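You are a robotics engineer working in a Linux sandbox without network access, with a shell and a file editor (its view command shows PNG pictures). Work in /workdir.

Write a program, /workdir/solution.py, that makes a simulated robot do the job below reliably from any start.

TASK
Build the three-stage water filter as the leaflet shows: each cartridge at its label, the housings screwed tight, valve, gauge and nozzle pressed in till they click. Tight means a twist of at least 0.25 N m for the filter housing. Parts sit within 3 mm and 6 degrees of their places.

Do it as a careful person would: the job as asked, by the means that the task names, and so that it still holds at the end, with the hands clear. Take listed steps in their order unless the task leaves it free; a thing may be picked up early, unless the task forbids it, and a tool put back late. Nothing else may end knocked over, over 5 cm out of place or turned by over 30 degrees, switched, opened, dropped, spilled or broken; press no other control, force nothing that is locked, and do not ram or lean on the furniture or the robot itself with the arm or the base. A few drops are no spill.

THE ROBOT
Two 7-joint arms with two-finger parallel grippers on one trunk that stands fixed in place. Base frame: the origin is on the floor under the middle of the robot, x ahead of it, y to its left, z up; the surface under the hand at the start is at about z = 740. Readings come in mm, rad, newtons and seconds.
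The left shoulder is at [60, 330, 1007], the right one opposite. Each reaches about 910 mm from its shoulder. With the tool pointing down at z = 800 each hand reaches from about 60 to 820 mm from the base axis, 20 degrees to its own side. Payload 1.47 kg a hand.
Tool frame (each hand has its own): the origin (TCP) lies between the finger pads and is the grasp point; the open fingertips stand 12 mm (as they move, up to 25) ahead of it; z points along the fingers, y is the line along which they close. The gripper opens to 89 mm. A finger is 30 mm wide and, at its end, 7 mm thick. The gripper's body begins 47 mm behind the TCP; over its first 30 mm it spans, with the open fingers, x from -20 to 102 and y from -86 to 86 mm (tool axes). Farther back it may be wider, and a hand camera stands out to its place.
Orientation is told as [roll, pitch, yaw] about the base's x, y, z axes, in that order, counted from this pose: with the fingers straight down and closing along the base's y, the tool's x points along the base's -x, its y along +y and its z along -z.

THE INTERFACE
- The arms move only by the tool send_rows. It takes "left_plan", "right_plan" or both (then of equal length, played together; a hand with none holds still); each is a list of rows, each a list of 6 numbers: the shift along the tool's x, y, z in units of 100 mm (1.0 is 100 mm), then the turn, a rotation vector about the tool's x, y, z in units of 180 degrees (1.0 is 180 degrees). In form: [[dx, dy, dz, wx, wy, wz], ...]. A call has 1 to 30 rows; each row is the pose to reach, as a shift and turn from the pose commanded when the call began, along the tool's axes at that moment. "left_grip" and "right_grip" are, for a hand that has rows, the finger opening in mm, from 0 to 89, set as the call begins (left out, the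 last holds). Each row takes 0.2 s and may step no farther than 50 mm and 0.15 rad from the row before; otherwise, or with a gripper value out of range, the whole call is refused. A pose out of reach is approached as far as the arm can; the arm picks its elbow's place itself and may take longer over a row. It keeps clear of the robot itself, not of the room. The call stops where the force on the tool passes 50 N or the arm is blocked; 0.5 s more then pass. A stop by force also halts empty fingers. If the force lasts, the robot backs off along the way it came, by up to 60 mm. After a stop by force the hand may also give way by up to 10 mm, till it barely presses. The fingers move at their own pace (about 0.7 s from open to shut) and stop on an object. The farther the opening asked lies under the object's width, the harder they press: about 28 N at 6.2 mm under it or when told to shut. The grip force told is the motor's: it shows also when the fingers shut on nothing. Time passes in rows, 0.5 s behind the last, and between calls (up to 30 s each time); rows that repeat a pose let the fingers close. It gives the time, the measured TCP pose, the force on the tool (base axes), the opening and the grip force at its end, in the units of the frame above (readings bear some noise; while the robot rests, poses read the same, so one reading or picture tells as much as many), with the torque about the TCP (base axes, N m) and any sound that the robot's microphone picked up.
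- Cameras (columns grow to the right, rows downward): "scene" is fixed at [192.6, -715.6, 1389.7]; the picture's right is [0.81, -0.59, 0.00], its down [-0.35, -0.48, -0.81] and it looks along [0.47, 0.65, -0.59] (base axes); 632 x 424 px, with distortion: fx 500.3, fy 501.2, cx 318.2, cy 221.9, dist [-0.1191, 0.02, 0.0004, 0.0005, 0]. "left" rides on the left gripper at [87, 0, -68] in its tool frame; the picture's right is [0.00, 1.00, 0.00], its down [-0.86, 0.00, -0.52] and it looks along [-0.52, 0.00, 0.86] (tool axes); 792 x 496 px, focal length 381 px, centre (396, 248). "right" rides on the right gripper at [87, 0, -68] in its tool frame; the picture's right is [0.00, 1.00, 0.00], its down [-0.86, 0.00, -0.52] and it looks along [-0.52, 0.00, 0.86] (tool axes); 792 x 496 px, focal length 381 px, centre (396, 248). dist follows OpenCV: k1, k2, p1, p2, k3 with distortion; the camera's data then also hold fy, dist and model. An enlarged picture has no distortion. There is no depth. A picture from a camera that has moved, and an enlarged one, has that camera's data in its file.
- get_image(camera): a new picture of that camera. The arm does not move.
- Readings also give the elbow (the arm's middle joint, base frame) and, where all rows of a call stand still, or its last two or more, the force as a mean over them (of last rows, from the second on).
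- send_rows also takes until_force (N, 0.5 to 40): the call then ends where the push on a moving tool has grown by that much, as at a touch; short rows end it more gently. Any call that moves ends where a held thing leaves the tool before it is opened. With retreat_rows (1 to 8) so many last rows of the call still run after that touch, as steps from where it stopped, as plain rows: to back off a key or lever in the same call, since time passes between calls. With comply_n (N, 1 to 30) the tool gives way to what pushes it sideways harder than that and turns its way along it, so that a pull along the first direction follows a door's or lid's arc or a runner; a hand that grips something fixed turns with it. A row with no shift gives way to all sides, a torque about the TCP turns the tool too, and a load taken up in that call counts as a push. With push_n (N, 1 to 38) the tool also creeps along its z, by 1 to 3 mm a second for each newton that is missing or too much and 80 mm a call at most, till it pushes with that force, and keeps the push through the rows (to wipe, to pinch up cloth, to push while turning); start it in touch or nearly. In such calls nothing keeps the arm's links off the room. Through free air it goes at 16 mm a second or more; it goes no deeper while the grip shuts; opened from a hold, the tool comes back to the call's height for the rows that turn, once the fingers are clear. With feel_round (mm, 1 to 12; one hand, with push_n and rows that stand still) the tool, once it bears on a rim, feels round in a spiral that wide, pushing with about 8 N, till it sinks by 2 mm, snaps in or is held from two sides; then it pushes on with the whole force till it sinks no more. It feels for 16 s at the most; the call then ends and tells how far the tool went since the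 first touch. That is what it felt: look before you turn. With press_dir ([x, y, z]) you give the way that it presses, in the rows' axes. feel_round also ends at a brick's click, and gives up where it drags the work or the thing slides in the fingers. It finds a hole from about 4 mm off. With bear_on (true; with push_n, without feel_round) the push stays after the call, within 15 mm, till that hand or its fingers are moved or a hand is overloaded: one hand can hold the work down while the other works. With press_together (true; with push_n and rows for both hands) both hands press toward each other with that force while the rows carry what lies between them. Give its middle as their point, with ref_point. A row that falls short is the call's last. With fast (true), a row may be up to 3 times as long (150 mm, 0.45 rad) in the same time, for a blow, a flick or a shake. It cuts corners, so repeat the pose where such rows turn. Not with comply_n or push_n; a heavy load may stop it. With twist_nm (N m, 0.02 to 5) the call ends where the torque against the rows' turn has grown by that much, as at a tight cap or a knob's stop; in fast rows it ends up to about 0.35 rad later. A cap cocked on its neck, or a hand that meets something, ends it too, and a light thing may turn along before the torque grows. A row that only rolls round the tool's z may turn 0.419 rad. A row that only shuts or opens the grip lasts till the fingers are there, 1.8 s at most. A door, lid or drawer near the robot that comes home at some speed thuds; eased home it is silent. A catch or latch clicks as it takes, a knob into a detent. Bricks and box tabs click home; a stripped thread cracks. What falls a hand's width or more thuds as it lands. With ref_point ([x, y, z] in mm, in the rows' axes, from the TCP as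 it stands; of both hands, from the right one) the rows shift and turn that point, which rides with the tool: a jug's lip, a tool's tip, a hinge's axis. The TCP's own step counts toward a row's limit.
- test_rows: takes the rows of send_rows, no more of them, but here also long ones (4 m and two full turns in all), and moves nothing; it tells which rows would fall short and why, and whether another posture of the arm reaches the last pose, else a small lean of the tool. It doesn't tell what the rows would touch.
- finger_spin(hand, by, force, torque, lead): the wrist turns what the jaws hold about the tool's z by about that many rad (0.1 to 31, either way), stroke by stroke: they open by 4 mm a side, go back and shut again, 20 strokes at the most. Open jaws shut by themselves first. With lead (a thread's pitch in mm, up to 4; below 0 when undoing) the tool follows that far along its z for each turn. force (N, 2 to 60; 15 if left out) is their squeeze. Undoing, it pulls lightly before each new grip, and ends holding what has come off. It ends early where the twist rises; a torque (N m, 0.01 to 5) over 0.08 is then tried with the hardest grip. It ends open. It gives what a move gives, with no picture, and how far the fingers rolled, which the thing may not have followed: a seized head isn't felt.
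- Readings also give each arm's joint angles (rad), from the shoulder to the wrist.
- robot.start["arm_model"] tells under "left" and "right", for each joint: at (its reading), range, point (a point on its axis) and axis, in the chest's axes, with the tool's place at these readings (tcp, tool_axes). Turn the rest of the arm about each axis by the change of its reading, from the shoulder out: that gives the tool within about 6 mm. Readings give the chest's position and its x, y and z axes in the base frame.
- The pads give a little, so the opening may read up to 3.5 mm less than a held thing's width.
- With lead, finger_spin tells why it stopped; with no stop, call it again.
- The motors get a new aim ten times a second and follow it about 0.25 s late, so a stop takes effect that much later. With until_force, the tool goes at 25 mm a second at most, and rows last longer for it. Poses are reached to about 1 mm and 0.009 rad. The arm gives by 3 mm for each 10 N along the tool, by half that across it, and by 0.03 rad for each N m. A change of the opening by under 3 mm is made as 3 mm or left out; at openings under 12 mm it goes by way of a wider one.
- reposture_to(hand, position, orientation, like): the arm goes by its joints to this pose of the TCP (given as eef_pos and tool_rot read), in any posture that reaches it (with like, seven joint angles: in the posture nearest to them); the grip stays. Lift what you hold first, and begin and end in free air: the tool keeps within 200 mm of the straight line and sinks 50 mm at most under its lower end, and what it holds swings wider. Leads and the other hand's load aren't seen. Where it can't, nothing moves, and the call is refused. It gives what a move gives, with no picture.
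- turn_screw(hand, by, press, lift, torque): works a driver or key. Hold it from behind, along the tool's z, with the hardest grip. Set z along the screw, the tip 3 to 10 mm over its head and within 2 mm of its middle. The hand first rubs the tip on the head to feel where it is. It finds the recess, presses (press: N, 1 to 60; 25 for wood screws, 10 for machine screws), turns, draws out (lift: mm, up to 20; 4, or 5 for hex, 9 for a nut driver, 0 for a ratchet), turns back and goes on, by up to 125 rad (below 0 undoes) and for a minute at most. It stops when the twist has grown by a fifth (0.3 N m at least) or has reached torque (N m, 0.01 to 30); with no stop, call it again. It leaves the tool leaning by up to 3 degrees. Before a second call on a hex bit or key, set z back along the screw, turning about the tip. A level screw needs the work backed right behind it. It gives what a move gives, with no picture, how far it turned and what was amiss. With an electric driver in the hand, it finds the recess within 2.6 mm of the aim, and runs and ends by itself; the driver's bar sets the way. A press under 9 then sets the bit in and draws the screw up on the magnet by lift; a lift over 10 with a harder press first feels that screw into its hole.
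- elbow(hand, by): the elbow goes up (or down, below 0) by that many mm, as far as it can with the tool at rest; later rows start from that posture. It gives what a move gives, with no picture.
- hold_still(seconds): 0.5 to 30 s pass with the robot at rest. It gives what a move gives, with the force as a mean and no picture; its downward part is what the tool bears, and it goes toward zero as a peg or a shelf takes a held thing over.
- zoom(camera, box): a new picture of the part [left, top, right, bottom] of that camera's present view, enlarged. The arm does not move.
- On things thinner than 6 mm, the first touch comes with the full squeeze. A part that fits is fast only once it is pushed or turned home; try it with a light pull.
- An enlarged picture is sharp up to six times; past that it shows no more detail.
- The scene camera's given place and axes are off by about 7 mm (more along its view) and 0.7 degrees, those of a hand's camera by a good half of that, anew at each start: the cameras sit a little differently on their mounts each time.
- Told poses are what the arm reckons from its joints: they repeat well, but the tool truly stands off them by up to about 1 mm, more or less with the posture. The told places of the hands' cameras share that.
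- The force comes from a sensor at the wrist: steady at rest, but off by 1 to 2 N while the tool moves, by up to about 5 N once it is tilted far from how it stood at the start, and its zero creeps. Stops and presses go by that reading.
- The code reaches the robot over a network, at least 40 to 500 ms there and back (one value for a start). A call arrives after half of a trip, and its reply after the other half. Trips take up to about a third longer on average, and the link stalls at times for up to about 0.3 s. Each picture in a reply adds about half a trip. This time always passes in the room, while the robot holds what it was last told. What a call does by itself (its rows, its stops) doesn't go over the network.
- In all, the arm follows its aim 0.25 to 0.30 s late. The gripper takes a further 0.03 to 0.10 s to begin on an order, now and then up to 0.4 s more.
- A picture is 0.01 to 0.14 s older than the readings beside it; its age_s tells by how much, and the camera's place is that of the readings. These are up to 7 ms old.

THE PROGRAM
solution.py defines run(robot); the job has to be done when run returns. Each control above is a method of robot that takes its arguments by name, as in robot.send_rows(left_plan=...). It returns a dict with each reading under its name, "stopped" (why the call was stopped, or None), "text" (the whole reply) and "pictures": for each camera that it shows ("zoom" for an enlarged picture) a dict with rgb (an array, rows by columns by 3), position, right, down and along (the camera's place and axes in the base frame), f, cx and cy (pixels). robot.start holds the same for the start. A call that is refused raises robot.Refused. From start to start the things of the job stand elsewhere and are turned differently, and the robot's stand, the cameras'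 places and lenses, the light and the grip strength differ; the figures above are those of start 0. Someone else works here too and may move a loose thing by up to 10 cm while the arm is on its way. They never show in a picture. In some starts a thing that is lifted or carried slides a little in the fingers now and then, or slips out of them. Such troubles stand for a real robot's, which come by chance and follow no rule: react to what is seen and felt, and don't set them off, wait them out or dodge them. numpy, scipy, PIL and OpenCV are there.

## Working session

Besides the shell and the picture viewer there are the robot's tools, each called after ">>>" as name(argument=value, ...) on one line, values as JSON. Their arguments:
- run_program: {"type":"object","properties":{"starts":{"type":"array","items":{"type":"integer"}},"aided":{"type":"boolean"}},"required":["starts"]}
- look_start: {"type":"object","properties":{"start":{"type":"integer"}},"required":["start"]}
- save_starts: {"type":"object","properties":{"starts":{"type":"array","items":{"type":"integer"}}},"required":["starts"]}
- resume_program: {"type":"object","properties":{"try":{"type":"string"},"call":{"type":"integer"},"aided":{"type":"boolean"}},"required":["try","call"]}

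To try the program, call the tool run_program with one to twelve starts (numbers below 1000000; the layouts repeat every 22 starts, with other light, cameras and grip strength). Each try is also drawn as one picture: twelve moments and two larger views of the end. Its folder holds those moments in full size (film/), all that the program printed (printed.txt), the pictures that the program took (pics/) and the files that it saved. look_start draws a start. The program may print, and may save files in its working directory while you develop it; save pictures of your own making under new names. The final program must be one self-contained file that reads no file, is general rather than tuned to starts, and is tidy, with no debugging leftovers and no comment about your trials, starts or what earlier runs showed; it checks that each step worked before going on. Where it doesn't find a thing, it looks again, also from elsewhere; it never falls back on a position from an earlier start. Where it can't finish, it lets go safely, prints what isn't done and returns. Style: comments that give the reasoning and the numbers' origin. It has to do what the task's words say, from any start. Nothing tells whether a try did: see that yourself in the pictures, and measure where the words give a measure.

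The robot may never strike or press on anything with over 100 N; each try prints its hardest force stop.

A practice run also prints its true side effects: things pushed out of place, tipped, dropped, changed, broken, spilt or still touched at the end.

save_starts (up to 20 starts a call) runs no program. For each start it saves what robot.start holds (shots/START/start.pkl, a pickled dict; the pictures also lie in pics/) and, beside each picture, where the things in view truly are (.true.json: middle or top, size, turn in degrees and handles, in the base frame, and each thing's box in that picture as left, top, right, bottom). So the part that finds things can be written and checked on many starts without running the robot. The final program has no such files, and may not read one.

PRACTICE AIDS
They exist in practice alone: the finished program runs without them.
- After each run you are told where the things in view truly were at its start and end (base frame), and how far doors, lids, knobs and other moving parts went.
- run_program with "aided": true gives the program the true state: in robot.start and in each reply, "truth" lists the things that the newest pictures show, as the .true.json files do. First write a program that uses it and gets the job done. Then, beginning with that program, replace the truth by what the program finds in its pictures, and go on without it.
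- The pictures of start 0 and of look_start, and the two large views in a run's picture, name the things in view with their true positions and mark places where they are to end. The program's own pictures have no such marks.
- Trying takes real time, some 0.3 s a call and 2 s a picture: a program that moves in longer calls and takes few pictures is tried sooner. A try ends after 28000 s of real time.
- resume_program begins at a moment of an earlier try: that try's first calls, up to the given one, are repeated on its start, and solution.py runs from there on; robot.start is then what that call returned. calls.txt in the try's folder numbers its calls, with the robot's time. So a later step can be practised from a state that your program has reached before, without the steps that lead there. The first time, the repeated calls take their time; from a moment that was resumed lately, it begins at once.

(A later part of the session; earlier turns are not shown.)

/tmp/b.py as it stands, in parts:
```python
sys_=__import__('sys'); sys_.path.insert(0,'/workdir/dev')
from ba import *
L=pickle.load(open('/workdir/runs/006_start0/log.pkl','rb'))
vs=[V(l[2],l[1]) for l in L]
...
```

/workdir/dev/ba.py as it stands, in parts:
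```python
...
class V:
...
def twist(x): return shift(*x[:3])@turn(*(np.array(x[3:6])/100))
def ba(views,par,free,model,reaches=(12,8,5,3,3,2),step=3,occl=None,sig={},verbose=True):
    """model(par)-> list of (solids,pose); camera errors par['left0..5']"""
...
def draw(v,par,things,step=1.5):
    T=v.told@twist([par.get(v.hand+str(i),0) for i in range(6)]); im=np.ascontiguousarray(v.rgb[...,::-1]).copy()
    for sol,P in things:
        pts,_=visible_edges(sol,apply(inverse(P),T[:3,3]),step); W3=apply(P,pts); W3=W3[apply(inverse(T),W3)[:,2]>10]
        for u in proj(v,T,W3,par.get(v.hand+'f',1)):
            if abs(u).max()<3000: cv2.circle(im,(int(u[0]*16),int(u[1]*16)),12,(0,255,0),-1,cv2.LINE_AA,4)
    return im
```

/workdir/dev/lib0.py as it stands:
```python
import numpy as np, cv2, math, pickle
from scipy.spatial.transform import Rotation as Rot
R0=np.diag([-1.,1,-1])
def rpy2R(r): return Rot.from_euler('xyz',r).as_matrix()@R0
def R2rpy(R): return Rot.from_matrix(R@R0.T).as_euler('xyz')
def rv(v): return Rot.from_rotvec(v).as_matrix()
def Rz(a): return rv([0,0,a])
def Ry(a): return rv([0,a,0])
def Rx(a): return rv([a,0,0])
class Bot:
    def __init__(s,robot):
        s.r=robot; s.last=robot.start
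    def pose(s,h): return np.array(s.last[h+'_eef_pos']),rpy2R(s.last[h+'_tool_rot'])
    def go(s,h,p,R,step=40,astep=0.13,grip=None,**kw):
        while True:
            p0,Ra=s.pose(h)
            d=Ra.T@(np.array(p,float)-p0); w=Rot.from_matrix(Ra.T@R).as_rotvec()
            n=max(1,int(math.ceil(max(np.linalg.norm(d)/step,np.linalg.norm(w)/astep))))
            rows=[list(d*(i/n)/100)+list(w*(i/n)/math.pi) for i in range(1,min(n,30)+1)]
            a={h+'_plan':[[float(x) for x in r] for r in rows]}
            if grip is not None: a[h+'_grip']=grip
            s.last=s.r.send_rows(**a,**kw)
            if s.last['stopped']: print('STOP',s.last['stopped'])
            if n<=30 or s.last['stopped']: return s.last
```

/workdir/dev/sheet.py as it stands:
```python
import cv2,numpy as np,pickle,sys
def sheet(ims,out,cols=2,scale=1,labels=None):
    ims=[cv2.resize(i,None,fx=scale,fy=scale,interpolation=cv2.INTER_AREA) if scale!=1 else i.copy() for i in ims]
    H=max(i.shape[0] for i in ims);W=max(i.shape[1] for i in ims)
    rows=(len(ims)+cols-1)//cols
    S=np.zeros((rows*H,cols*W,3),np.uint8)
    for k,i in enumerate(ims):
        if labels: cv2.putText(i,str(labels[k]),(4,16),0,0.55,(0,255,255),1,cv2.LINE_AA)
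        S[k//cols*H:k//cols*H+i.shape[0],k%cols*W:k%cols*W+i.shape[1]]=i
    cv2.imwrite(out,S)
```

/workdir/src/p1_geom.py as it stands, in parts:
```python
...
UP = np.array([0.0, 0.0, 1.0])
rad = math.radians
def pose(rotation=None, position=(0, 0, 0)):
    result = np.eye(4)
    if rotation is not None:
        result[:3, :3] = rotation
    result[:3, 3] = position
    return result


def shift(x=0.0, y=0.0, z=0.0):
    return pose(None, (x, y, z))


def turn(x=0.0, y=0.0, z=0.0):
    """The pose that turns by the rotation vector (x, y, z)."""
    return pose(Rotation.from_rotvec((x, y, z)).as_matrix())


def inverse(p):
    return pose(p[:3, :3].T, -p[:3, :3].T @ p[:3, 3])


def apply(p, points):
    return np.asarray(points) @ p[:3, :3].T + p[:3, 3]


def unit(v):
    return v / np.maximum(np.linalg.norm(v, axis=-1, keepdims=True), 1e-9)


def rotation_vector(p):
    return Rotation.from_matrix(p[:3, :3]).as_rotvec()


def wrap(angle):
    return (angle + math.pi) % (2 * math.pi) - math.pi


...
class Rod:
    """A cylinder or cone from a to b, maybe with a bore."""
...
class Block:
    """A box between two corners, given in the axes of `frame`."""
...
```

View /workdir/v/a.png

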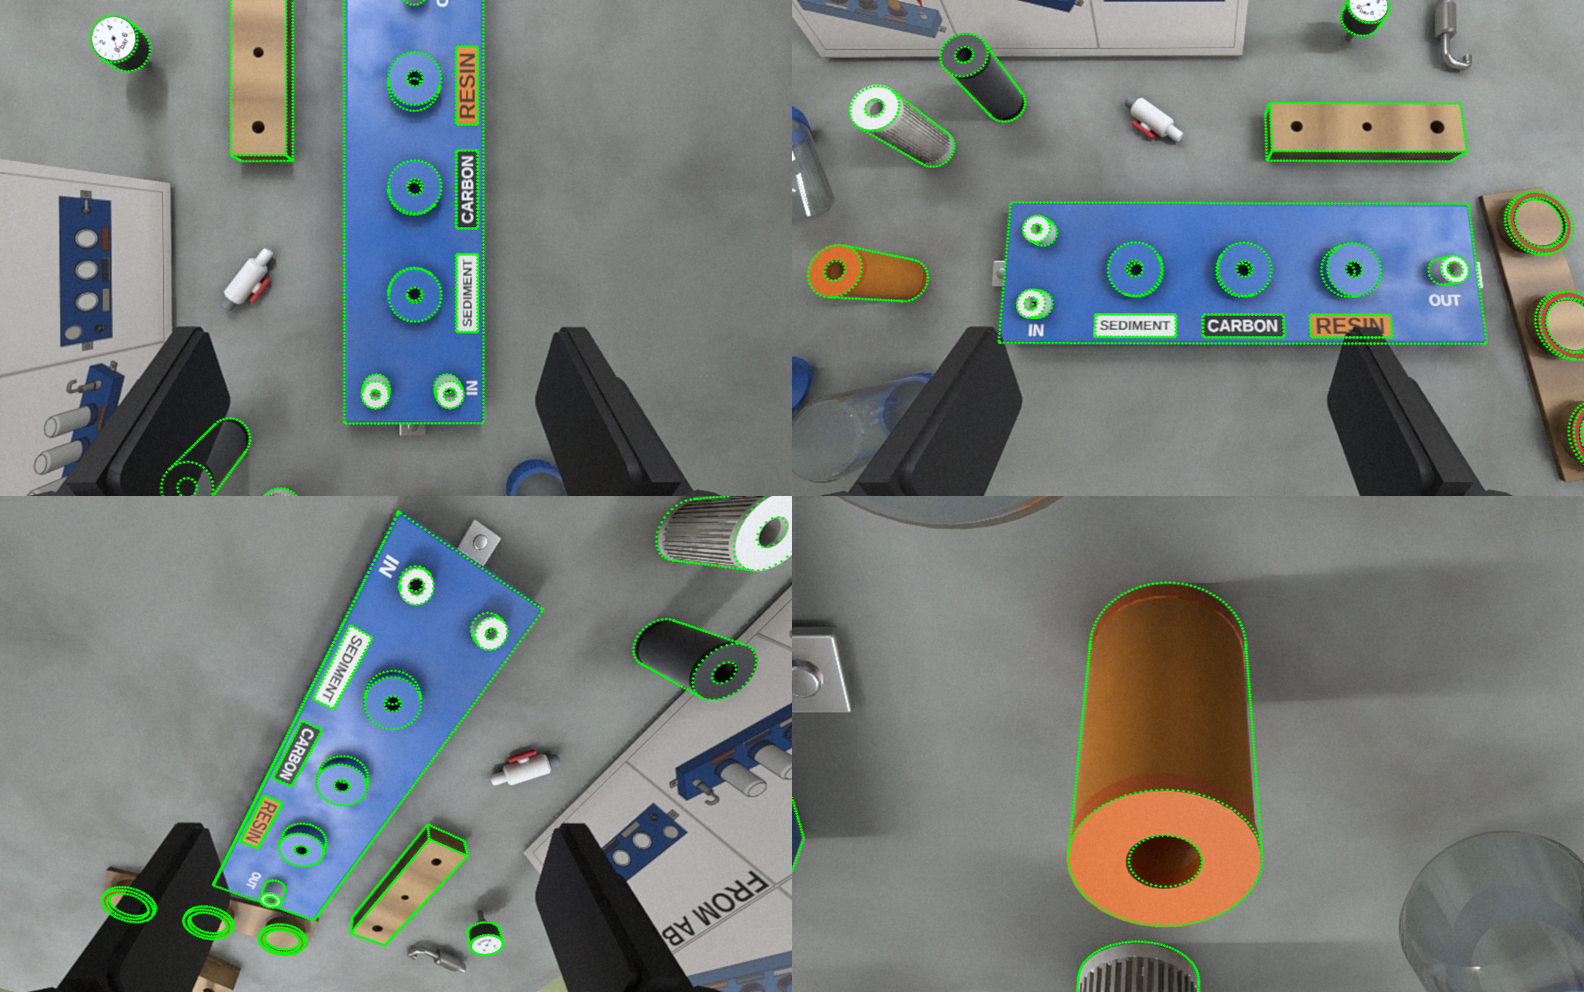

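```bash
cd /workdir; cat > /tmp/d.py <<'E'
import sys; sys.path.insert(0,'/workdir/dev')
from ba import *
src=open('/tmp/b.py').read(); exec(src[src.index('L=pickle'):src.index('p=dict(')])
P=pickle.load(open('/workdir/dev/p1.pkl','rb'))
camp={f'left{i}':P[f'left{i}'] for i in range(6)}
def ground(v,px,z):
    T=v.told@twist([camp.get(v.hand+str(i),0) for i in range(6)]); d=T[:3,:3]@np.r_[(np.array(px)-v.c)/v.f,1]; return T[:3,3]+d*(z-T[2,3])/d[2]
def lyingpose(v,a,b,z,side):
    A,B=ground(v,a,z),ground(v,b,z); zz=unit(B-A); x=side*np.cross(UP,zz); return pose(np.column_stack([x,np.cross(zz,x),zz]),A)
D=['d0','d1','d2','d3','d4','d5']
def dp(p): return twist([p.get(k,0) for k in D])
out=[]
# valve
T0=lyingpose(vs[14],(332,478),(468,18),749.5,1)
if (inverse(T0)@np.r_[ground(vs[14],(300,200),749.5),1])[0]<0: T0=lyingpose(vs[14],(332,478),(468,18),749.5,-1)
def valve(p): return [([Rod(0,1,p['sr']-.8,p['sr']),Rod(1,p['s'],p['sr']),Rod(p['s'],p['s']+2,7.5,9.5),Rod(p['s']+2,p['b']-2,9.5),Rod(p['b']-2,p['b'],9.5,7.5),Rod(p['b'],63,p['tr']),Rod(63,64,p['tr'],p['tr']-1),Rod((9,0,p['hz']),(p['l0'],0,p['hz']),p['hr']),Block((p['l0'],-p['lw'],p['la']),(p['l1'],p['lw'],p['lb']))],T0@dp(p))]
p=dict(camp,sr=5,s=14,b=54,tr=6,hz=34,hr=5,l0=13,l1=16.5,lw=3.5,la=21,lb=47)
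p=ba([vs[14]],p,D,valve,step=.7,reaches=(5,4,3),sig={'d3':3,'d4':3,'d5':20})
p=ba([vs[14]],p,D+'sr s b tr hz hr l0 l1 lw la lb'.split(),valve,step=.7,reaches=(3,2,2,1),sig={'lw':.3}); out.append(draw(vs[14],p,valve(p),.7)); print((T0@dp(p)).round(2))
# nozzle
T0=lyingpose(vs[26],(135,243),(560,328),749.5,1)
if (inverse(T0)@np.r_[ground(vs[26],(600,170),749.5),1])[0]<0: T0=lyingpose(vs[26],(135,243),(560,328),749.5,-1)
def nozzle(p):
    r=p['pr']; pts=[(0,0,p['b']),(0,0,p['z1']),(p['x2'],0,p['z2']),(p['x3'],0,p['z3']),(p['x4'],0,p['z4']),(p['x5'],0,p['z5']),(p['x6'],0,p['z6']),(p['x6'],0,p['z7'])]
    return [([Rod(0,1,p['sr']-.8,p['sr']),Rod(1,p['s'],p['sr']),Rod(p['s'],p['s']+2,7.5,9.5),Rod(p['s']+2,p['b']-2,9.5),Rod(p['b']-2,p['b'],9.5,7.5)]+[Rod(a,b,r) for a,b in zip(pts,pts[1:])],T0@dp(p))]
p=dict(camp,sr=6,s=13,b=47,pr=4,z1=64,x2=3,z2=71,x3=10,z3=75.5,x4=21,z4=76,x5=25,z5=73,x6=26,z6=69,z7=64)
out.append(draw(vs[26],p,nozzle(p),.7))
p=ba([vs[26]],p,D,nozzle,step=.7,reaches=(5,4,3),sig={'d3':3,'d4':3,'d5':3})
p=ba([vs[26]],p,D+'sr s b pr x2 z2 x3 z3 x4 z4 x5 z5 x6 z7'.split(),nozzle,step=.7,reaches=(4,3,2,2,1),sig={k:.2 for k in 'x2 z2 x3 z3 x4 z4 x5 z5 x6 z7'.split()}); out.append(draw(vs[26],p,nozzle(p),.7)); print((T0@dp(p)).round(2))
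# gauge
T0=shift(*ground(vs[27],(401,362),784))@shift(z=-44)
def gauge(p): return [([Rod(0,p['s'],p['sr']),Rod(p['s'],p['b'],p['nr']),Rod(p['b'],p['b']+1,18,19),Rod(p['b']+1,43,19),Rod(43,44,19,p['dr'])],T0@dp(p))]
p=dict(camp,s=16,sr=4,b=28,nr=7,dr=17.7)
p=ba([vs[27]],p,D[:3],gauge,step=.7,reaches=(5,4,3))
p=ba([vs[27]],p,D[:3]+'s sr b nr dr'.split(),gauge,step=.7,reaches=(4,3,2,2,1)); out.append(draw(vs[27],p,gauge(p),.7))
# housing
T0=lyingpose(vs[16],(232,180),(520,305),767,1)
def hous(p): return [([Rod(0,p['c'],p['cr'],bore=p['cb']),Rod(p['c'],p['t'],p['r'],clear=True),Rod(p['t'],94,p['r'],p['tr'],clear=True)],T0@dp(p))]
p=dict(camp,c=14,cr=26.8,cb=22.5,r=25.5,t=88,tr=21)
T0=shift(526,243,740)
p=ba([vs[17]],p,D[:3],hous,step=1.5,reaches=(6,4,3))
p=ba([vs[17]],p,D[:3]+'c cr cb r t tr'.split(),hous,step=1.5,reaches=(4,3,2,2,1),sig={'d2':.03}); out.append(draw(vs[17],p,hous(p),1.5))
# ring
T0=shift(*ground(vs[22],(402,226),762))@shift(z=-4)
def ring(p): return [([Rod(0,4,28,bore=p['rb']),Rod(0,3,p['pg'])],T0@dp(p))]
p=dict(camp,rb=23,pg=21)
p=ba([vs[22]],p,D[:3]+['rb','pg'],ring,step=1,reaches=(4,3,2,1)); out.append(draw(vs[22],p,ring(p),1))
sheet(out,'/workdir/v/a.png')
E
time python3 /tmp/d.py
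```

```text
{'d0': 0.82, 'd1': 1.26, 'd2': -0.59, 'd3': 1.83, 'd4': -1.04, 'd5': -23.53}
med|e| per view [0.28]
{'d0': 0.3, 'd1': -0.02, 'd2': -0.48, 'd3': 0.43, 'd4': -0.6, 'd5': -27.33, 'sr': 5.05, 's': 14.03, 'b': 54.13, 'tr': 5.88, 'hz': 34.12, 'hr': 5.04, 'l0': 12.7, 'l1': 16.89, 'lw': 3.49, 'la': 21.21, 'lb': 46.92}
med|e| per view [0.1]
[[-7.6000e-01 -2.1000e-01  6.1000e-01  7.7011e+02]
 [ 5.9000e-01  1.7000e-01  7.9000e-01  2.2590e+01]
 [-2.7000e-01  9.6000e-01 -0.0000e+00  7.4948e+02]
 [ 0.0000e+00  0.0000e+00  0.0000e+00  1.0000e+00]]
{'d0': -0.36, 'd1': -3.6, 'd2': -0.77, 'd3': 3.58, 'd4': -0.58, 'd5': 3.03}
med|e| per view [0.77]
{'d0': 0.5, 'd1': 2.57, 'd2': 2.42, 'd3': -1.56, 'd4': -3.64, 'd5': 5.95, 'sr': 5.93, 's': 14.17, 'b': 48.44, 'pr': 2.53, 'x2': 3.0, 'z2': 70.98, 'x3': 10.02, 'z3': 75.49, 'x4': 21.08, 'z4': 76.07, 'x5': 25.07, 'z5': 72.95, 'x6': 25.94, 'z7': 64.0}
med|e| per view [0.19]
[[-1.1000e-01  2.0000e-02 -9.9000e-01  9.2684e+02]
 [-9.9000e-01  6.0000e-02  1.1000e-01 -2.5114e+02]
 [ 6.0000e-02  1.0000e+00  1.0000e-02  7.5207e+02]
 [ 0.0000e+00  0.0000e+00  0.0000e+00  1.0000e+00]]
{'d0': -1.31, 'd1': -0.3, 'd2': 0.73}
med|e| per view [0.57]
{'d0': 2.27, 'd1': 0.93, 'd2': -0.67, 's': 14.95, 'sr': 3.8, 'b': 25.7, 'nr': 7.09, 'dr': 17.25}
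med|e| per view [0.2]
{'d0': -2.68, 'd1': -1.69, 'd2': 3.2}
med|e| per view [0.44]
{'d0': -2.25, 'd1': -1.58, 'd2': 3.2, 'c': 13.61, 'cr': 26.91, 'cb': 22.74, 'r': 25.71, 't': 86.94, 'tr': 21.0}
med|e| per view [0.12]
{'d0': 0.31, 'd1': 0.1, 'd2': 1.51, 'rb': 23.21, 'pg': 21.0}
med|e| per view [0.32]
real	0m2.194s
user	0m2.128s
sys	0m0.233s
```

View /workdir/v/a.png

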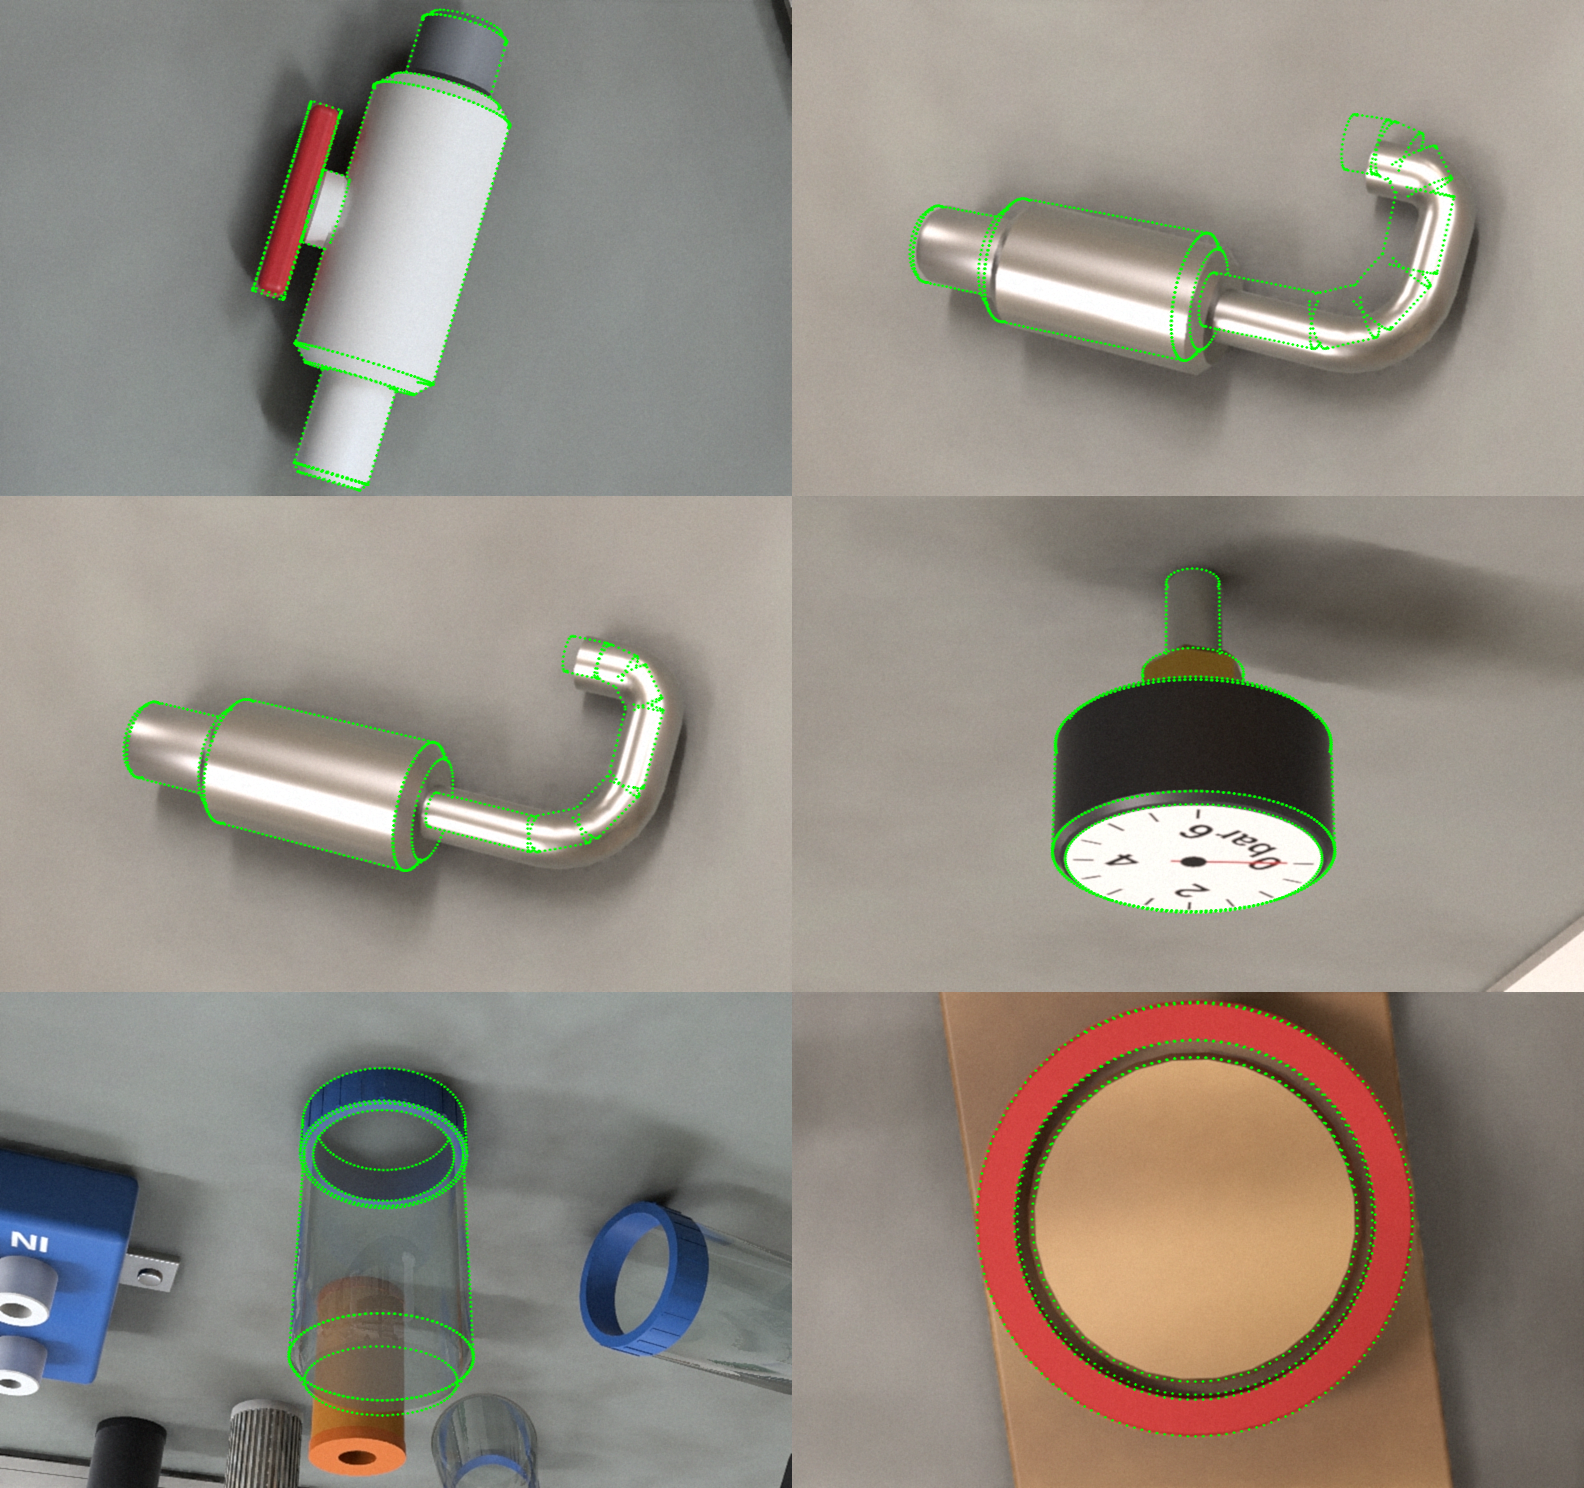

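```bash
cd /workdir; python3 - <<'E'
import pickle,numpy as np,sys
exec(open('/workdir/dev/lib0.py').read())
L=pickle.load(open('/workdir/runs/006_start0/log.pkl','rb'))
for n,h,p,pos,rot,q in L[::2]:
    R=rpy2R(rot); Rc=np.stack([p['right'],p['down'],p['along']],1)
    print(h,n,np.round(R.T@(p['position']-pos),1),np.round(R.T@p['along'],4),np.round(R.T@p['right'],4),rot,p['age_s'])
E
cat > /tmp/e.py <<'E'
import sys; sys.path.insert(0,'/workdir/dev')
from ba import *
src=open('/tmp/b.py').read(); exec(src[src.index('L=pickle'):src.index('p=dict(')])
v=vs[26]; T=v.told
def ground(px,z):
    d=T[:3,:3]@np.r_[(np.array(px)-v.c)/v.f,1]; return T[:3,3]+d*(z-T[2,3])/d[2]
A=ground((131,243),749.5); B=ground((425,315),749.5); z=unit(B-A); x=np.cross(UP,z)
print(np.linalg.norm(B-A))
for px,h in [((425,316),749.5),((500,334),749.5),((555,346),749.5),((600,333),749),((632,300),748),((645,262),747),((657,215),745.5),((650,190),744.5),((625,173),744),((580,166),744)]:
    P=ground(px,h)-A; print(px,round(P@x,1),round(P@z,1))
E
python3 /tmp/e.py
```

```text
left M180_90_0 [ 86.9   0.  -67.7] [-0.5164 -0.002   0.8563] [-4.2e-03  1.0e+00 -2.0e-04] [0.002, 0.544, 1.573] 0.03
left M120_60_0 [ 86.4   0.4 -67.3] [-5.168e-01  7.000e-04  8.561e-01] [-0.0017  1.     -0.0018] [-0.004, 0.023, -1.049] 0.032
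left M60_75_0 [ 86.7  -0.1 -67. ] [-5.167e-01  7.000e-04  8.562e-01] [1.8e-03 1.0e+00 2.0e-04] [-0.002, 0.279, -2.1] 0.03
left M180_80_60 [ 86.3   0.5 -67.5] [-5.164e-01  5.000e-04  8.563e-01] [-7.e-04  1.e+00 -9.e-04] [0.19, 0.625, -1.988] 0.025
left M180_80_120 [ 86.5   0.4 -67.5] [-0.5177  0.001   0.8555] [-0.001   1.     -0.0019] [0.181, 0.625, -1.99] 0.04
left boss side [ 86.5   0.9 -67.2] [-0.5168 -0.0087  0.8561] [-0.0098  1.      0.0043] [-0.002, -0.417, 0.007] 0.032
left port side [ 86.   -0.2 -67.5] [-5.175e-01 -6.000e-04  8.557e-01] [-2.2e-03  1.0e+00 -7.0e-04] [0.003, -0.412, -0.524] 0.045
left valve [ 86.2   0.2 -67.4] [-5.173e-01 -6.000e-04  8.558e-01] [-6.0000e-04  1.0001e+00  3.0000e-04] [0.403, 0.506, -1.712] 0.04
left housing lying [ 86.3  -0.3 -67.3] [-5.170e-01  5.000e-04  8.559e-01] [ 3.e-04  1.e+00 -5.e-04] [0.003, -0.415, 0.539] 0.029
left housing lying2 [ 86.5   0.1 -67.6] [-5.168e-01 -8.000e-04  8.561e-01] [-2.7e-03  1.0e+00 -8.0e-04] [-0.004, -0.325, -0.417] 0.024
left leaflet [ 86.2  -0.2 -68.1] [-0.5195  0.0012  0.8545] [ 1.2e-03  1.0e+00 -8.0e-04] [0.002, -0.501, -0.005] 0.04
right ring top [ 85.2   0.1 -68.8] [-0.5186  0.0015  0.8551] [-4.e-04  1.e+00 -2.e-03] [-0.005, 0.462, -0.005] 0.049
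right tubes [ 85.8  -0.6 -67.7] [-5.181e-01 -6.000e-04  8.554e-01] [0.e+00 1.e+00 6.e-04] [-0.002, -0.593, 1.223] 0.034
right nozzle [ 86.4  -0.8 -67.8] [-5.176e-01 -5.000e-04  8.557e-01] [-8.e-04  1.e+00  2.e-04] [-0.403, 0.508, 1.471] 0.031
right gauge [ 86.6  -1.  -68.2] [-0.5176 -0.0016  0.8556] [2.0e-04 1.0e+00 1.9e-03] [-0.401, 0.508, 1.712] 0.026
right out port [ 85.7   0.2 -68. ] [-0.5167 -0.0017  0.8561] [-0.0011  1.      0.0013] [0.002, 0.019, 0.349] 0.037
49.30428784216331
(425, 316) -0.1 49.3
(500, 334) -0.1 61.0
(555, 346) 0.1 69.4
(600, 333) 3.4 75.2
(632, 300) 8.9 78.5
(645, 262) 14.5 79.0
(657, 215) 21.3 78.9
(650, 190) 24.5 76.9
(625, 173) 26.2 72.7
(580, 166) 25.8 66.0
```

```bash
cd /workdir; cat > /tmp/g.py <<'E'
import sys; sys.path.insert(0,'/workdir/dev')
from ba import *
exec(open('/workdir/dev/lib0.py').read().split('class Bot')[0])
L=pickle.load(open('/workdir/runs/007_start0/log.pkl','rb'))
P=pickle.load(open('/workdir/dev/p1.pkl','rb'))
def tip(w): return 12+math.sqrt(55**2-(35.5-(89-w)/2)**2)-42.0
def grip(w):
    t=tip(w); s=[]
    for k in(-1,1):
        y=w/2
        s+=[Block((-16,k*y,t-44),(16,k*(y+7),t)),Block((-12,k*(y+7),t-40),(12,k*(y+13),t-11)),
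            Rod((-14,k*(y+11),t-46),(14,k*(y+11),t-46),8),
            Rod((0,k*(y+11),t-46),(0,k*(y+26),t-61),9)]
        a=math.asin(35.5/55)-math.asin((35.5-(89-w)/2)/55)
        e=np.array([0,k*(35+46*math.cos(a)-17*math.sin(a)),-91+46*math.sin(a)+17*math.cos(a)])
        s+=[Rod((0,k*(y+26),t-61),e,7),Rod(e,(0,k*35,-91),7)]
    s+=[Block((-25,-52,-95),(25,52,-47)),Block((-36,-50,-150),(36,50,-95)),Rod(-270,-150,40),Block((-58,-15,-125),(-33,15,-86)),
        Block((-13,-13,-24),(13,13,0),frame=shift(86.5,0,-67.7)@turn(y=-rad(31.2))),Rod((35,0,-133),(85,0,-95),7)]
    return s
out=[]
for i in(1,2,5,9,4,6):
    n,h,pic,r=L[i]; v=V(pic,h); T=pose(rpy2R(r['right_tool_rot']),r['right_eef_pos'])
    im=draw(v,P,[(grip(r['right_grip_width']),T)],2.5)
    if h=='left': im=cv2.resize(im[:330,150:680],(792,496),interpolation=cv2.INTER_CUBIC)
    out.append(im)
sheet(out,'/workdir/v/a.png')
E
python3 /tmp/g.py
```

```text
(no output)
```

View /workdir/v/a.png

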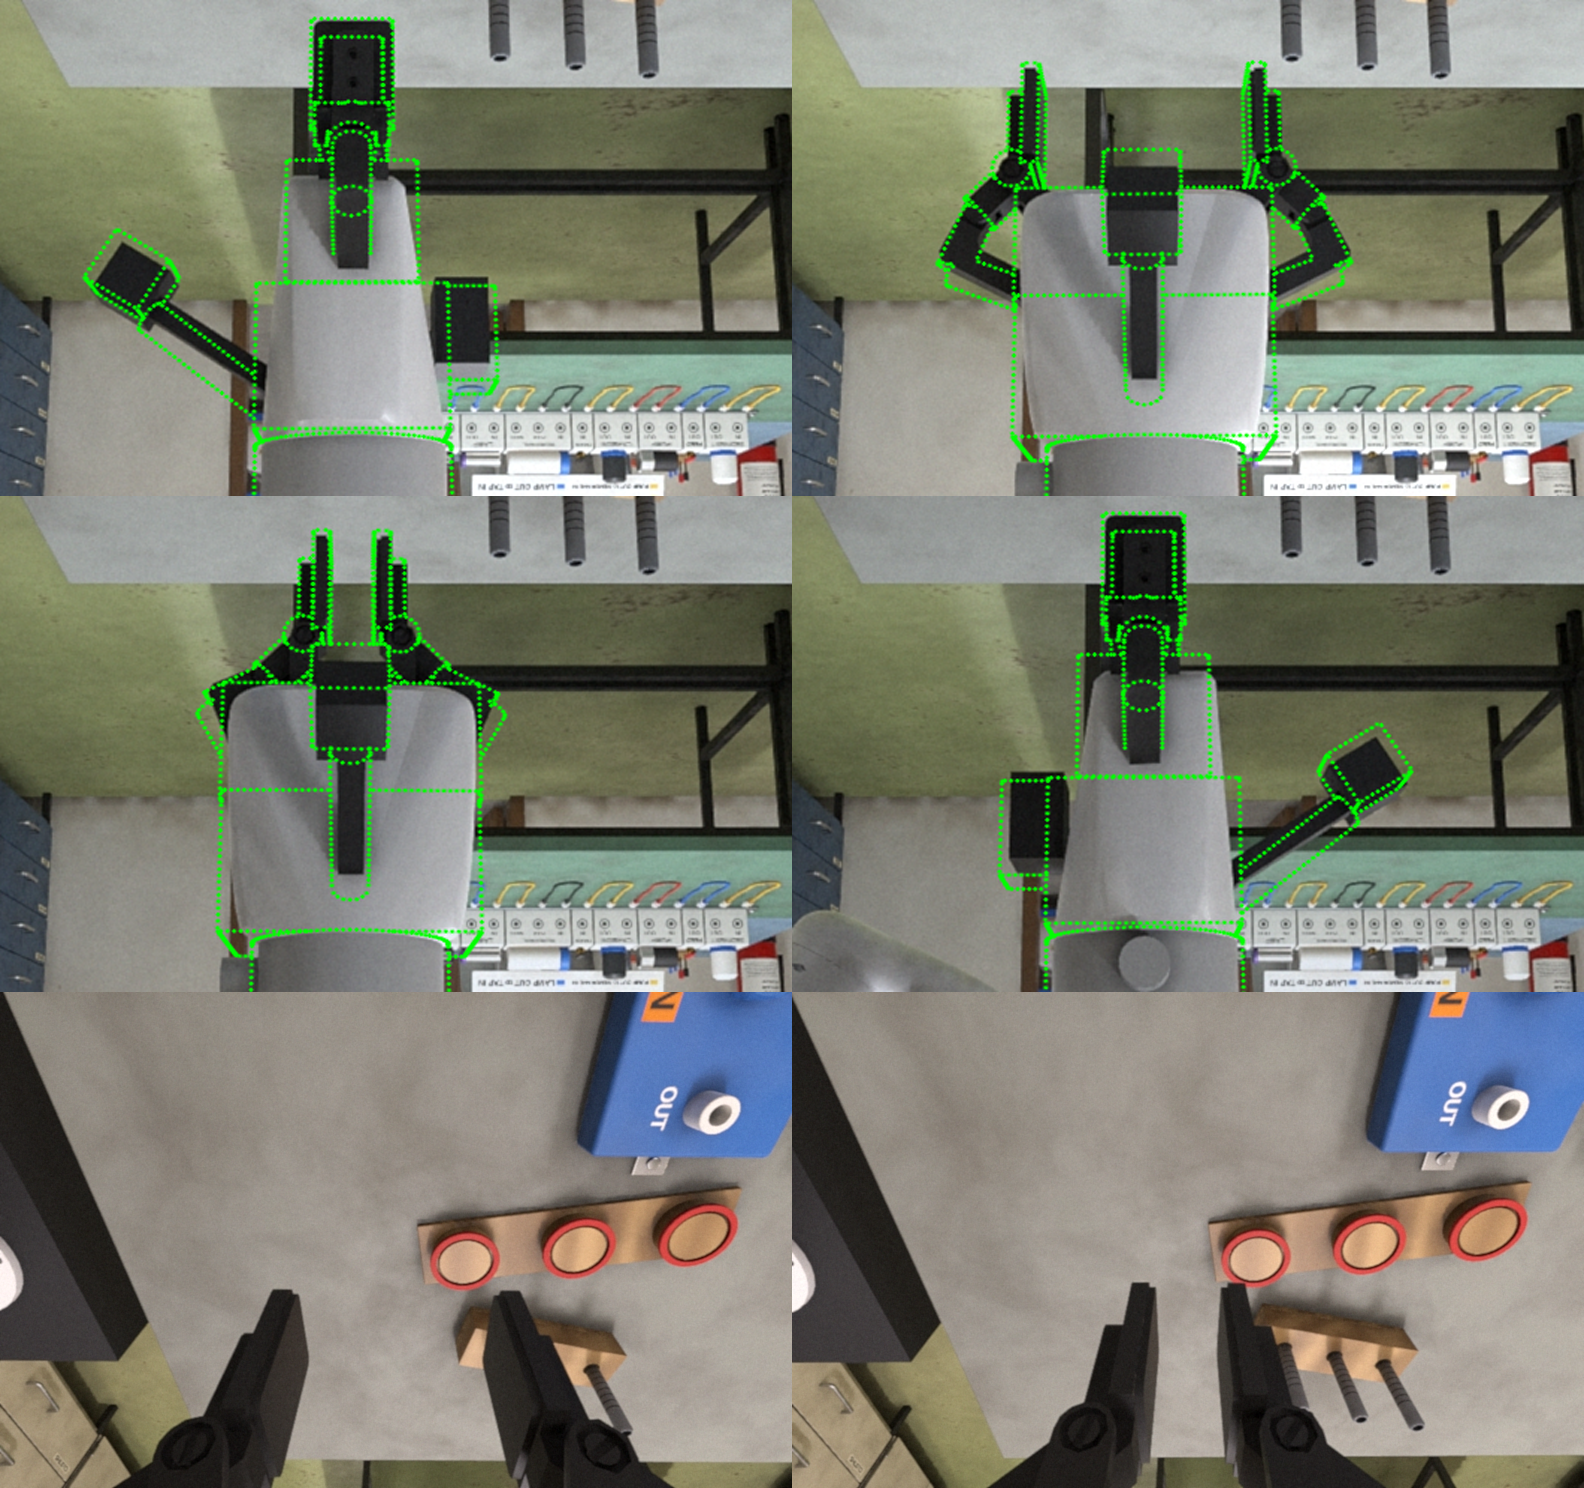

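```bash
cd /workdir; cat > src/p3_kin.py <<'E'
# ---------------------------------------------------------------------------
# The arms: kinematics, and the commands of the robot in base-frame poses.
# ---------------------------------------------------------------------------

TOOL_DOWN = np.diag([-1.0, 1.0, -1.0])  # the tool's axes where roll, pitch and yaw read zero
JOINT_RESERVE = 0.1    # plans stay this far from the joints' ends, to leave room for corrections
MAX_STRETCH = 636.0    # shoulder to wrist; the links add up to 649, where the elbow is singular
WRIST_BEND = (0.2, 2.3)  # joint 6: singular at 0, and past 2.3 the hand folds onto the forearm


def axis_turns(axis, angles):
    """Rotation matrices about one axis, by Rodrigues' formula."""
    k = np.cross(np.eye(3), axis)
    return np.eye(3) + np.sin(angles)[:, None, None] * k + (1 - np.cos(angles))[:, None, None] * (k @ k)


class Chain:
    """The kinematics of one arm, for many postures at once."""

    def __init__(self, model, chest):
        self.zero, self.limits = np.array(model["at"]), np.array(model["range"])
        self.points = apply(chest, model["point"])
        self.axes = unit(np.array(model["axis"]) @ chest[:3, :3].T)
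        self.tool = chest @ pose(Rotation.from_matrix(np.array(model["tool_axes"]).T).as_matrix(), model["tcp"])
        self.shoulder = self.points[0]

    def forward(self, joints):
        """The tool's poses, and a point on and the direction of each joint's axis."""
        joints = np.atleast_2d(joints)
        frames = np.tile(np.eye(4), (len(joints), 1, 1))
        points, axes = [], []
        for i, (point, axis) in enumerate(zip(self.points, self.axes)):
            points.append(frames[:, :3, :3] @ point + frames[:, :3, 3])
            axes.append(frames[:, :3, :3] @ axis)
            frames[:, :3, :3] = frames[:, :3, :3] @ axis_turns(axis, joints[:, i] - self.zero[i])
            frames[:, :3, 3] = points[-1] - frames[:, :3, :3] @ point
        return frames @ self.tool, np.stack(points, 1), np.stack(axes, 1)

    def solve(self, targets):
        """Postures for tool poses, and which of them are fit for use.

        Joint 3 stays at zero, which keeps the elbow straight above the line from
        shoulder to wrist, as far from the table as it can be."""
        targets = np.reshape(targets, (-1, 4, 4))
        wrist = targets[:, :3, 3] - 250 * targets[:, :3, 2] - self.shoulder
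        joints = np.tile([0, 0.3, 0, 1.5, 0, 1.2, 0], (len(targets), 1)).astype(float)
        joints[:, 0] = np.arctan2(wrist[:, 1], wrist[:, 0]) * self.axes[0, 2]
        # The last joint only rolls the tool, so it is set at once and not searched for.
        tools, _, axes = self.forward(joints)
        joints[:, 6] = np.arctan2((np.cross(tools[:, :3, 0], targets[:, :3, 0]) * axes[:, 6]).sum(1),
                                  (tools[:, :3, 0] * targets[:, :3, 0]).sum(1))
        free, busy = [0, 1, 3, 4, 5, 6], np.arange(len(targets))
        for _ in range(40):
            tools, points, axes = self.forward(joints[busy])
            # 300 mm weigh as much as one radian; the search ends at 0.1 mm.
            error = np.hstack([(targets[busy, :3, 3] - tools[:, :3, 3]) / 300, Rotation.from_matrix(
                targets[busy, :3, :3] @ tools[:, :3, :3].transpose(0, 2, 1)).as_rotvec()])
            far = np.linalg.norm(error, axis=1) > 3e-4
            busy = busy[far]
            if not len(busy):
                break
            slope = np.concatenate([np.cross(axes, tools[:, None, :3, 3] - points) / 300, axes], 2)[far][:, free]
            step = np.linalg.solve(slope @ slope.transpose(0, 2, 1) + 1e-3 * np.eye(6),
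                                   slope @ error[far, :, None])[..., 0]
            joints[np.ix_(busy, free)] += step / np.maximum(1, np.abs(step).max(1, keepdims=True) / 0.4)
            joints[busy, 3] = np.maximum(joints[busy, 3], 0.5)
            joints[busy, 5] = np.maximum(joints[busy, 5], 0.05)
        joints[:, [4, 6]] = wrap(joints[:, [4, 6]])
        _, points, _ = self.forward(joints)
        good = ((joints > self.limits[:, 0] + JOINT_RESERVE) & (joints < self.limits[:, 1] - JOINT_RESERVE)).all(1)
        good &= np.linalg.norm(points[:, 5] - self.shoulder, axis=1) < MAX_STRETCH
        good &= (joints[:, 5] > WRIST_BEND[0]) & (joints[:, 5] < WRIST_BEND[1])
        good[busy] = False
        return joints, good

E
cat > dev/xlib.py <<'E'
import pickle
class XArm:
    def __init__(s,bot,h):
        s.bot,s.h=bot,h; st=bot.r.start
        s.chain=Chain(bot.model[h],pose(None,st['chest position']))
    @property
    def pose(s): r=s.bot.last; return pose(Rotation.from_euler('xyz',r[s.h+'_tool_rot']).as_matrix()@TOOL_DOWN,r[s.h+'_eef_pos'])
    @property
    def q(s): return np.array(s.bot.last[s.h+'_joint angles'])
    def say(s,tag):
        r=s.bot.last; h=s.h
        print(tag,'t',r['time'],r[h+'_eef_pos'],'F',r[h+'_wrist_force'],'T',r[h+'_ft_torque'],'w',r[h+'_grip_width'],r[h+'_grip_force'],'|',r['stopped'] or '',[l for l in r['text'].split('\n') if not l.startswith(('left_','right_','chest','time','left joints','right joints'))] or '')
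    def rows(s,T,grip=None,**kw):
        b=inverse(s.pose); a={s.h+'_plan':[[float(x) for x in np.r_[(b@t)[:3,3]/100,rotation_vector(b@t)/math.pi]] for t in T]}
        if grip is not None: a[s.h+'_grip']=float(grip)
        s.bot.last=s.bot.r.send_rows(**a,**kw); return s.bot.last
    def line(s,T,step=35,hold=0,**kw):
        P=s.pose; d=inverse(P)@T; w=rotation_vector(d); n=max(1,math.ceil(max(np.linalg.norm(d[:3,3])/step,np.linalg.norm(w)/0.12)))
        return s.rows([P@shift(*d[:3,3]*i/n)@turn(*w*i/n) for i in range(1,n+1)]+[T]*hold,**kw)
    def by(s,x=0,y=0,z=0,**kw): return s.line(shift(x,y,z)@s.pose,**kw)
    def grip(s,w): return s.rows([s.pose],grip=w)
    def rep(s,T):
        q,ok=s.chain.solve(T); assert ok[0],q
        s.bot.last=s.bot.r.reposture_to(hand=s.h,position=[float(x) for x in T[:3,3]],orientation=[float(x) for x in Rotation.from_matrix(T[:3,:3]@TOOL_DOWN).as_euler('xyz')],like=[float(x) for x in q[0]])
    def shot(s,name,z=None,c=(396,248)):
        R=s.bot.r
        r=R.zoom(camera=s.h,box=[int(c[0]-396/z),int(c[1]-248/z),int(c[0]+396/z),int(c[1]+248/z)]) if z else R.get_image(camera=s.h)
        pic=r['pictures']['zoom' if z else s.h]
        s.bot.log.append((name,s.h,pic,{k:v for k,v in s.bot.last.items() if k not in('pictures','truth','text')},r.get('truth')))
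        return r
class XBot:
    def __init__(s,r):
        s.r=r; s.last=r.start; s.log=[]; s.model=r.start.get('arm_model') or pickle.load(open('/workdir/shots/0/start.pkl','rb'))['arm_model']
        s.L=XArm(s,'left'); s.R=XArm(s,'right')
    def truth(s,name,r=None):
        print('  TRUTH',[(t['name'],t['centre'],t['yaw'],t['tilt']) for t in (r or s.last).get('truth',[]) if name in t['name']])
    def save(s): pickle.dump(s.log,open('log.pkl','wb'))
def down(x,y,z,yaw=180,tilt=0):
    """camera toward yaw-180; tilt>0 puts the camera on the upper side"""
    return shift(x,y,z)@turn(z=rad(yaw))@pose(TOOL_DOWN)@turn(y=rad(tilt))
E
cat > dev/e3.py <<'E'
def run(robot):
    b=XBot(robot); R=b.R; L=b.L
    try:
        L.rep(down(300,450,1100))
        R.rep(down(596,-309,860,188)); R.say('above')
        for i in range(3): b.last=robot.hold_still(seconds=0.5); print(b.last['right_eef_pos'],b.last['right_tool_rot'])
        R.line(down(596,-309,830,188),grip=70); R.say('pre'); R.shot('ring pre')
        R.line(down(596,-309,776.5,188),step=15); R.say('at')
        for w in(58,55,):
            R.grip(w); R.say(f'grip{w}')
        R.shot('ring gripped',2,(396,330))
        R.by(z=60); R.say('lift'); b.truth('ring',R.shot('ring lifted',2,(396,330)))
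        R.rep(down(640,-118,850)); R.line(down(640,-118,820)); R.say('hover'); R.shot('ring hover')
        for d in(0.3,0.3,0.3,-0.3,-0.3,-0.3):
            R.by(x=d); print(d,b.last['right_eef_pos'],b.last['right_tool_rot'])
        R.line(down(640,-118,820))
        R.line(down(640,-118,790),step=3,until_force=4); R.say('down')
        R.shot('ring down',2,(396,330)); R.grip(68); R.say('open'); R.by(z=80); b.truth('ring',R.shot('ring placed',2))
        # tube
        R.rep(down(588,-425,900,167)); R.grip(35); R.line(down(588,-425,840,167),step=15); R.grip(5); R.say('tube grip')
        R.by(z=90,step=15); R.say('lift'); b.truth('tube',R.shot('tube lifted',2))
        R.rep(down(640,-118,920)); R.line(down(640,-118,892)); R.shot('tube hover',2)
        R.line(down(640,-118,855),step=3,until_force=5); R.say('tube down'); b.truth('tube',R.shot('tube down',2))
        R.rows([R.pose]*3,push_n=10,feel_round=4); R.say('feel'); b.truth('tube',R.shot('tube down',2))
        R.grip(35); R.by(z=60); b.truth('tube',R.shot('tube placed',2))
    finally: b.save()
E
cat src/p1_geom.py src/p3_kin.py dev/xlib.py dev/e3.py > solution.py
```

```text
(no output)
```

>>> run_program(starts=[0], aided=true)

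```text
start 0: the program ran to its end; ended at 78 s after 44 calls; force stops 0; side effects: none; picture: runs/008_start0/film.png
truly, at the start (base frame, mm): seal ring middle [507.0, -322.0, 760.0], turned -82.0 degrees; core tube middle [540.0, -414.0, 790.0], turned -103.0 degrees; sediment cartridge middle [763.0, 261.0, 776.0], turned -169.0 degrees; seal ring middle [596.0, -309.0, 760.0], turned -82.0 degrees; core tube middle [588.0, -425.0, 790.0], turned -103.0 degrees; carbon cartridge middle [810.0, 196.0, 776.0], turned -28.0 degrees; seal ring middle [685.0, -296.0, 760.0], turned -82.0 degrees; core tube middle [637.0, -436.0, 790.0], turned -103.0 degrees; resin cartridge middle [635.0, 271.0, 776.0], turned -55.0 degrees; filter housing middle [549.0, 388.0, 767.0], turned 31.0 degrees; filter housing middle [526.0, 243.0, 787.0], turned -114.0 degrees; filter housing middle [735.0, 376.0, 767.0], turned 156.0 degrees; inlet valve middle [786.0, 50.0, 748.0], turned 143.0 degrees; pressure gauge middle [884.0, -150.0, 762.0], turned -117.0 degrees; outlet nozzle middle [886.0, -254.0, 747.0], turned -96.0 degrees; seal holder middle [596.0, -309.0, 750.0], turned -82.0 degrees
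truly, at the end (base frame, mm): seal ring middle [507.0, -322.0, 760.0], turned -82.0 degrees; core tube middle [540.0, -414.0, 790.0], turned -103.0 degrees; sediment cartridge middle [763.0, 261.0, 776.0], turned -169.0 degrees; seal ring middle [595.0, -309.0, 760.0], turned -81.0 degrees; core tube middle [640.0, -118.0, 814.0], turned -74.0 degrees; carbon cartridge middle [810.0, 196.0, 776.0], turned -28.0 degrees; seal ring middle [685.0, -296.0, 760.0], turned -82.0 degrees; core tube middle [637.0, -436.0, 790.0], turned -103.0 degrees; resin cartridge middle [635.0, 271.0, 776.0], turned -55.0 degrees; filter housing middle [549.0, 388.0, 767.0], turned 31.0 degrees; filter housing middle [526.0, 243.0, 787.0], turned -114.0 degrees; filter housing middle [735.0, 376.0, 767.0], turned 156.0 degrees; inlet valve middle [786.0, 50.0, 748.0], turned 143.0 degrees; pressure gauge middle [884.0, -150.0, 762.0], turned -117.0 degrees; outlet nozzle middle [886.0, -254.0, 747.0], turned -96.0 degrees; fitting block middle [775.0, -150.0, 751.0], turned 180.0 degrees
 -82.0, 0)]
hover t 23.8 [640.3, -116.6, 819.7] F [0.1, 0.1, 0.2] T [-0.01, 0.02, -0.01] w 54.9 0.1 |  
0.3 [640.3, -116.6, 819.5] [0.0, 0.002, 3.14]
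0.3 [640.4, -116.6, 819.6] [0.0, 0.002, 3.14]
0.3 [640.4, -116.6, 819.6] [0.0, 0.002, 3.14]
-0.3 [640.3, -116.6, 819.6] [0.0, 0.002, 3.14]
-0.3 [640.4, -116.6, 819.6] [0.0, 0.002, 3.14]
-0.3 [639.5, -117.6, 819.5] [0.0, 0.002, 3.14]
down t 35.9 [640.3, -117.9, 791.4] F [-0.4, -0.1, 0.3] T [0.0, -0.03, -0.01] w 54.9 0.0 | stopped in row 11 (right hand): the force on the tool changed by as much as was asked; the commanded pose now lies on the row's line, as far along as the tool got ["stopped in row 11 (right hand): the force on the tool changed by as much as was asked; the commanded pose now lies on the row's line, as far along as the tool got"]
open t 37.7 [640.4, -117.9, 791.5] F [0.1, 0.2, 0.0] T [-0.03, 0.02, 0.0] w 67.9 0.1 |  
  TRUTH [('seal ring', [507.0, -322.0, 760.0], -82.0, 0), ('seal ring', [595.0, -309.0, 760.0], -81.0, 0), ('seal ring', [685.0, -296.0, 760.0], -82.0, 0)]
tube grip t 46.1 [587.5, -424.3, 840.4] F [0.2, 0.3, 0.0] T [-0.03, 0.02, 0.0] w 12.9 21.7 |  
lift t 48.4 [587.7, -424.8, 930.1] F [0.3, 0.3, -0.1] T [-0.04, 0.05, -0.01] w 12.9 22.5 |  
  TRUTH [('core tube', [540.0, -414.0, 790.0], -103.0, 0), ('core tube', [588.0, -425.0, 881.0], -103.0, 0), ('core tube', [637.0, -436.0, 790.0], -103.0, 0), ('tube block', [588.0, -425.0, 755.0], -103.0, 0)]
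tube down t 55.6 [639.8, -118.2, 864.5] F [0.4, 0.1, 0.1] T [-0.01, 0.03, -0.01] w 12.9 21.5 | stopped in row 13 (right hand): the force on the tool changed by as much as was asked; the commanded pose now lies on the row's line, as far along as the tool got ["stopped in row 13 (right hand): the force on the tool changed by as much as was asked; the commanded pose now lies on the row's line, as far along as the tool got"]
  TRUTH [('core tube', [540.0, -414.0, 790.0], -103.0, 0), ('core tube', [640.0, -118.0, 814.0], -90.0, 1), ('core tube', [637.0, -436.0, 790.0], -103.0, 0)]
feel t 73.6 [639.9, -117.9, 862.1] F [1.0, 0.1, 6.9] T [-0.1, -0.05, 0.0] w 12.9 21.3 |  ['the right tool went since the first touch: [-0.6, -0.2, -2.1]']
  TRUTH [('core tube', [540.0, -414.0, 790.0], -103.0, 0), ('core tube', [640.0, -118.0, 814.0], -74.0, 1), ('core tube', [637.0, -436.0, 790.0], -103.0, 0)]
  TRUTH [('core tube', [540.0, -414.0, 790.0], -103.0, 0), ('core tube', [640.0, -118.0, 814.0], -74.0, 0), ('core tube', [637.0, -436.0, 790.0], -103.0, 0)]
```

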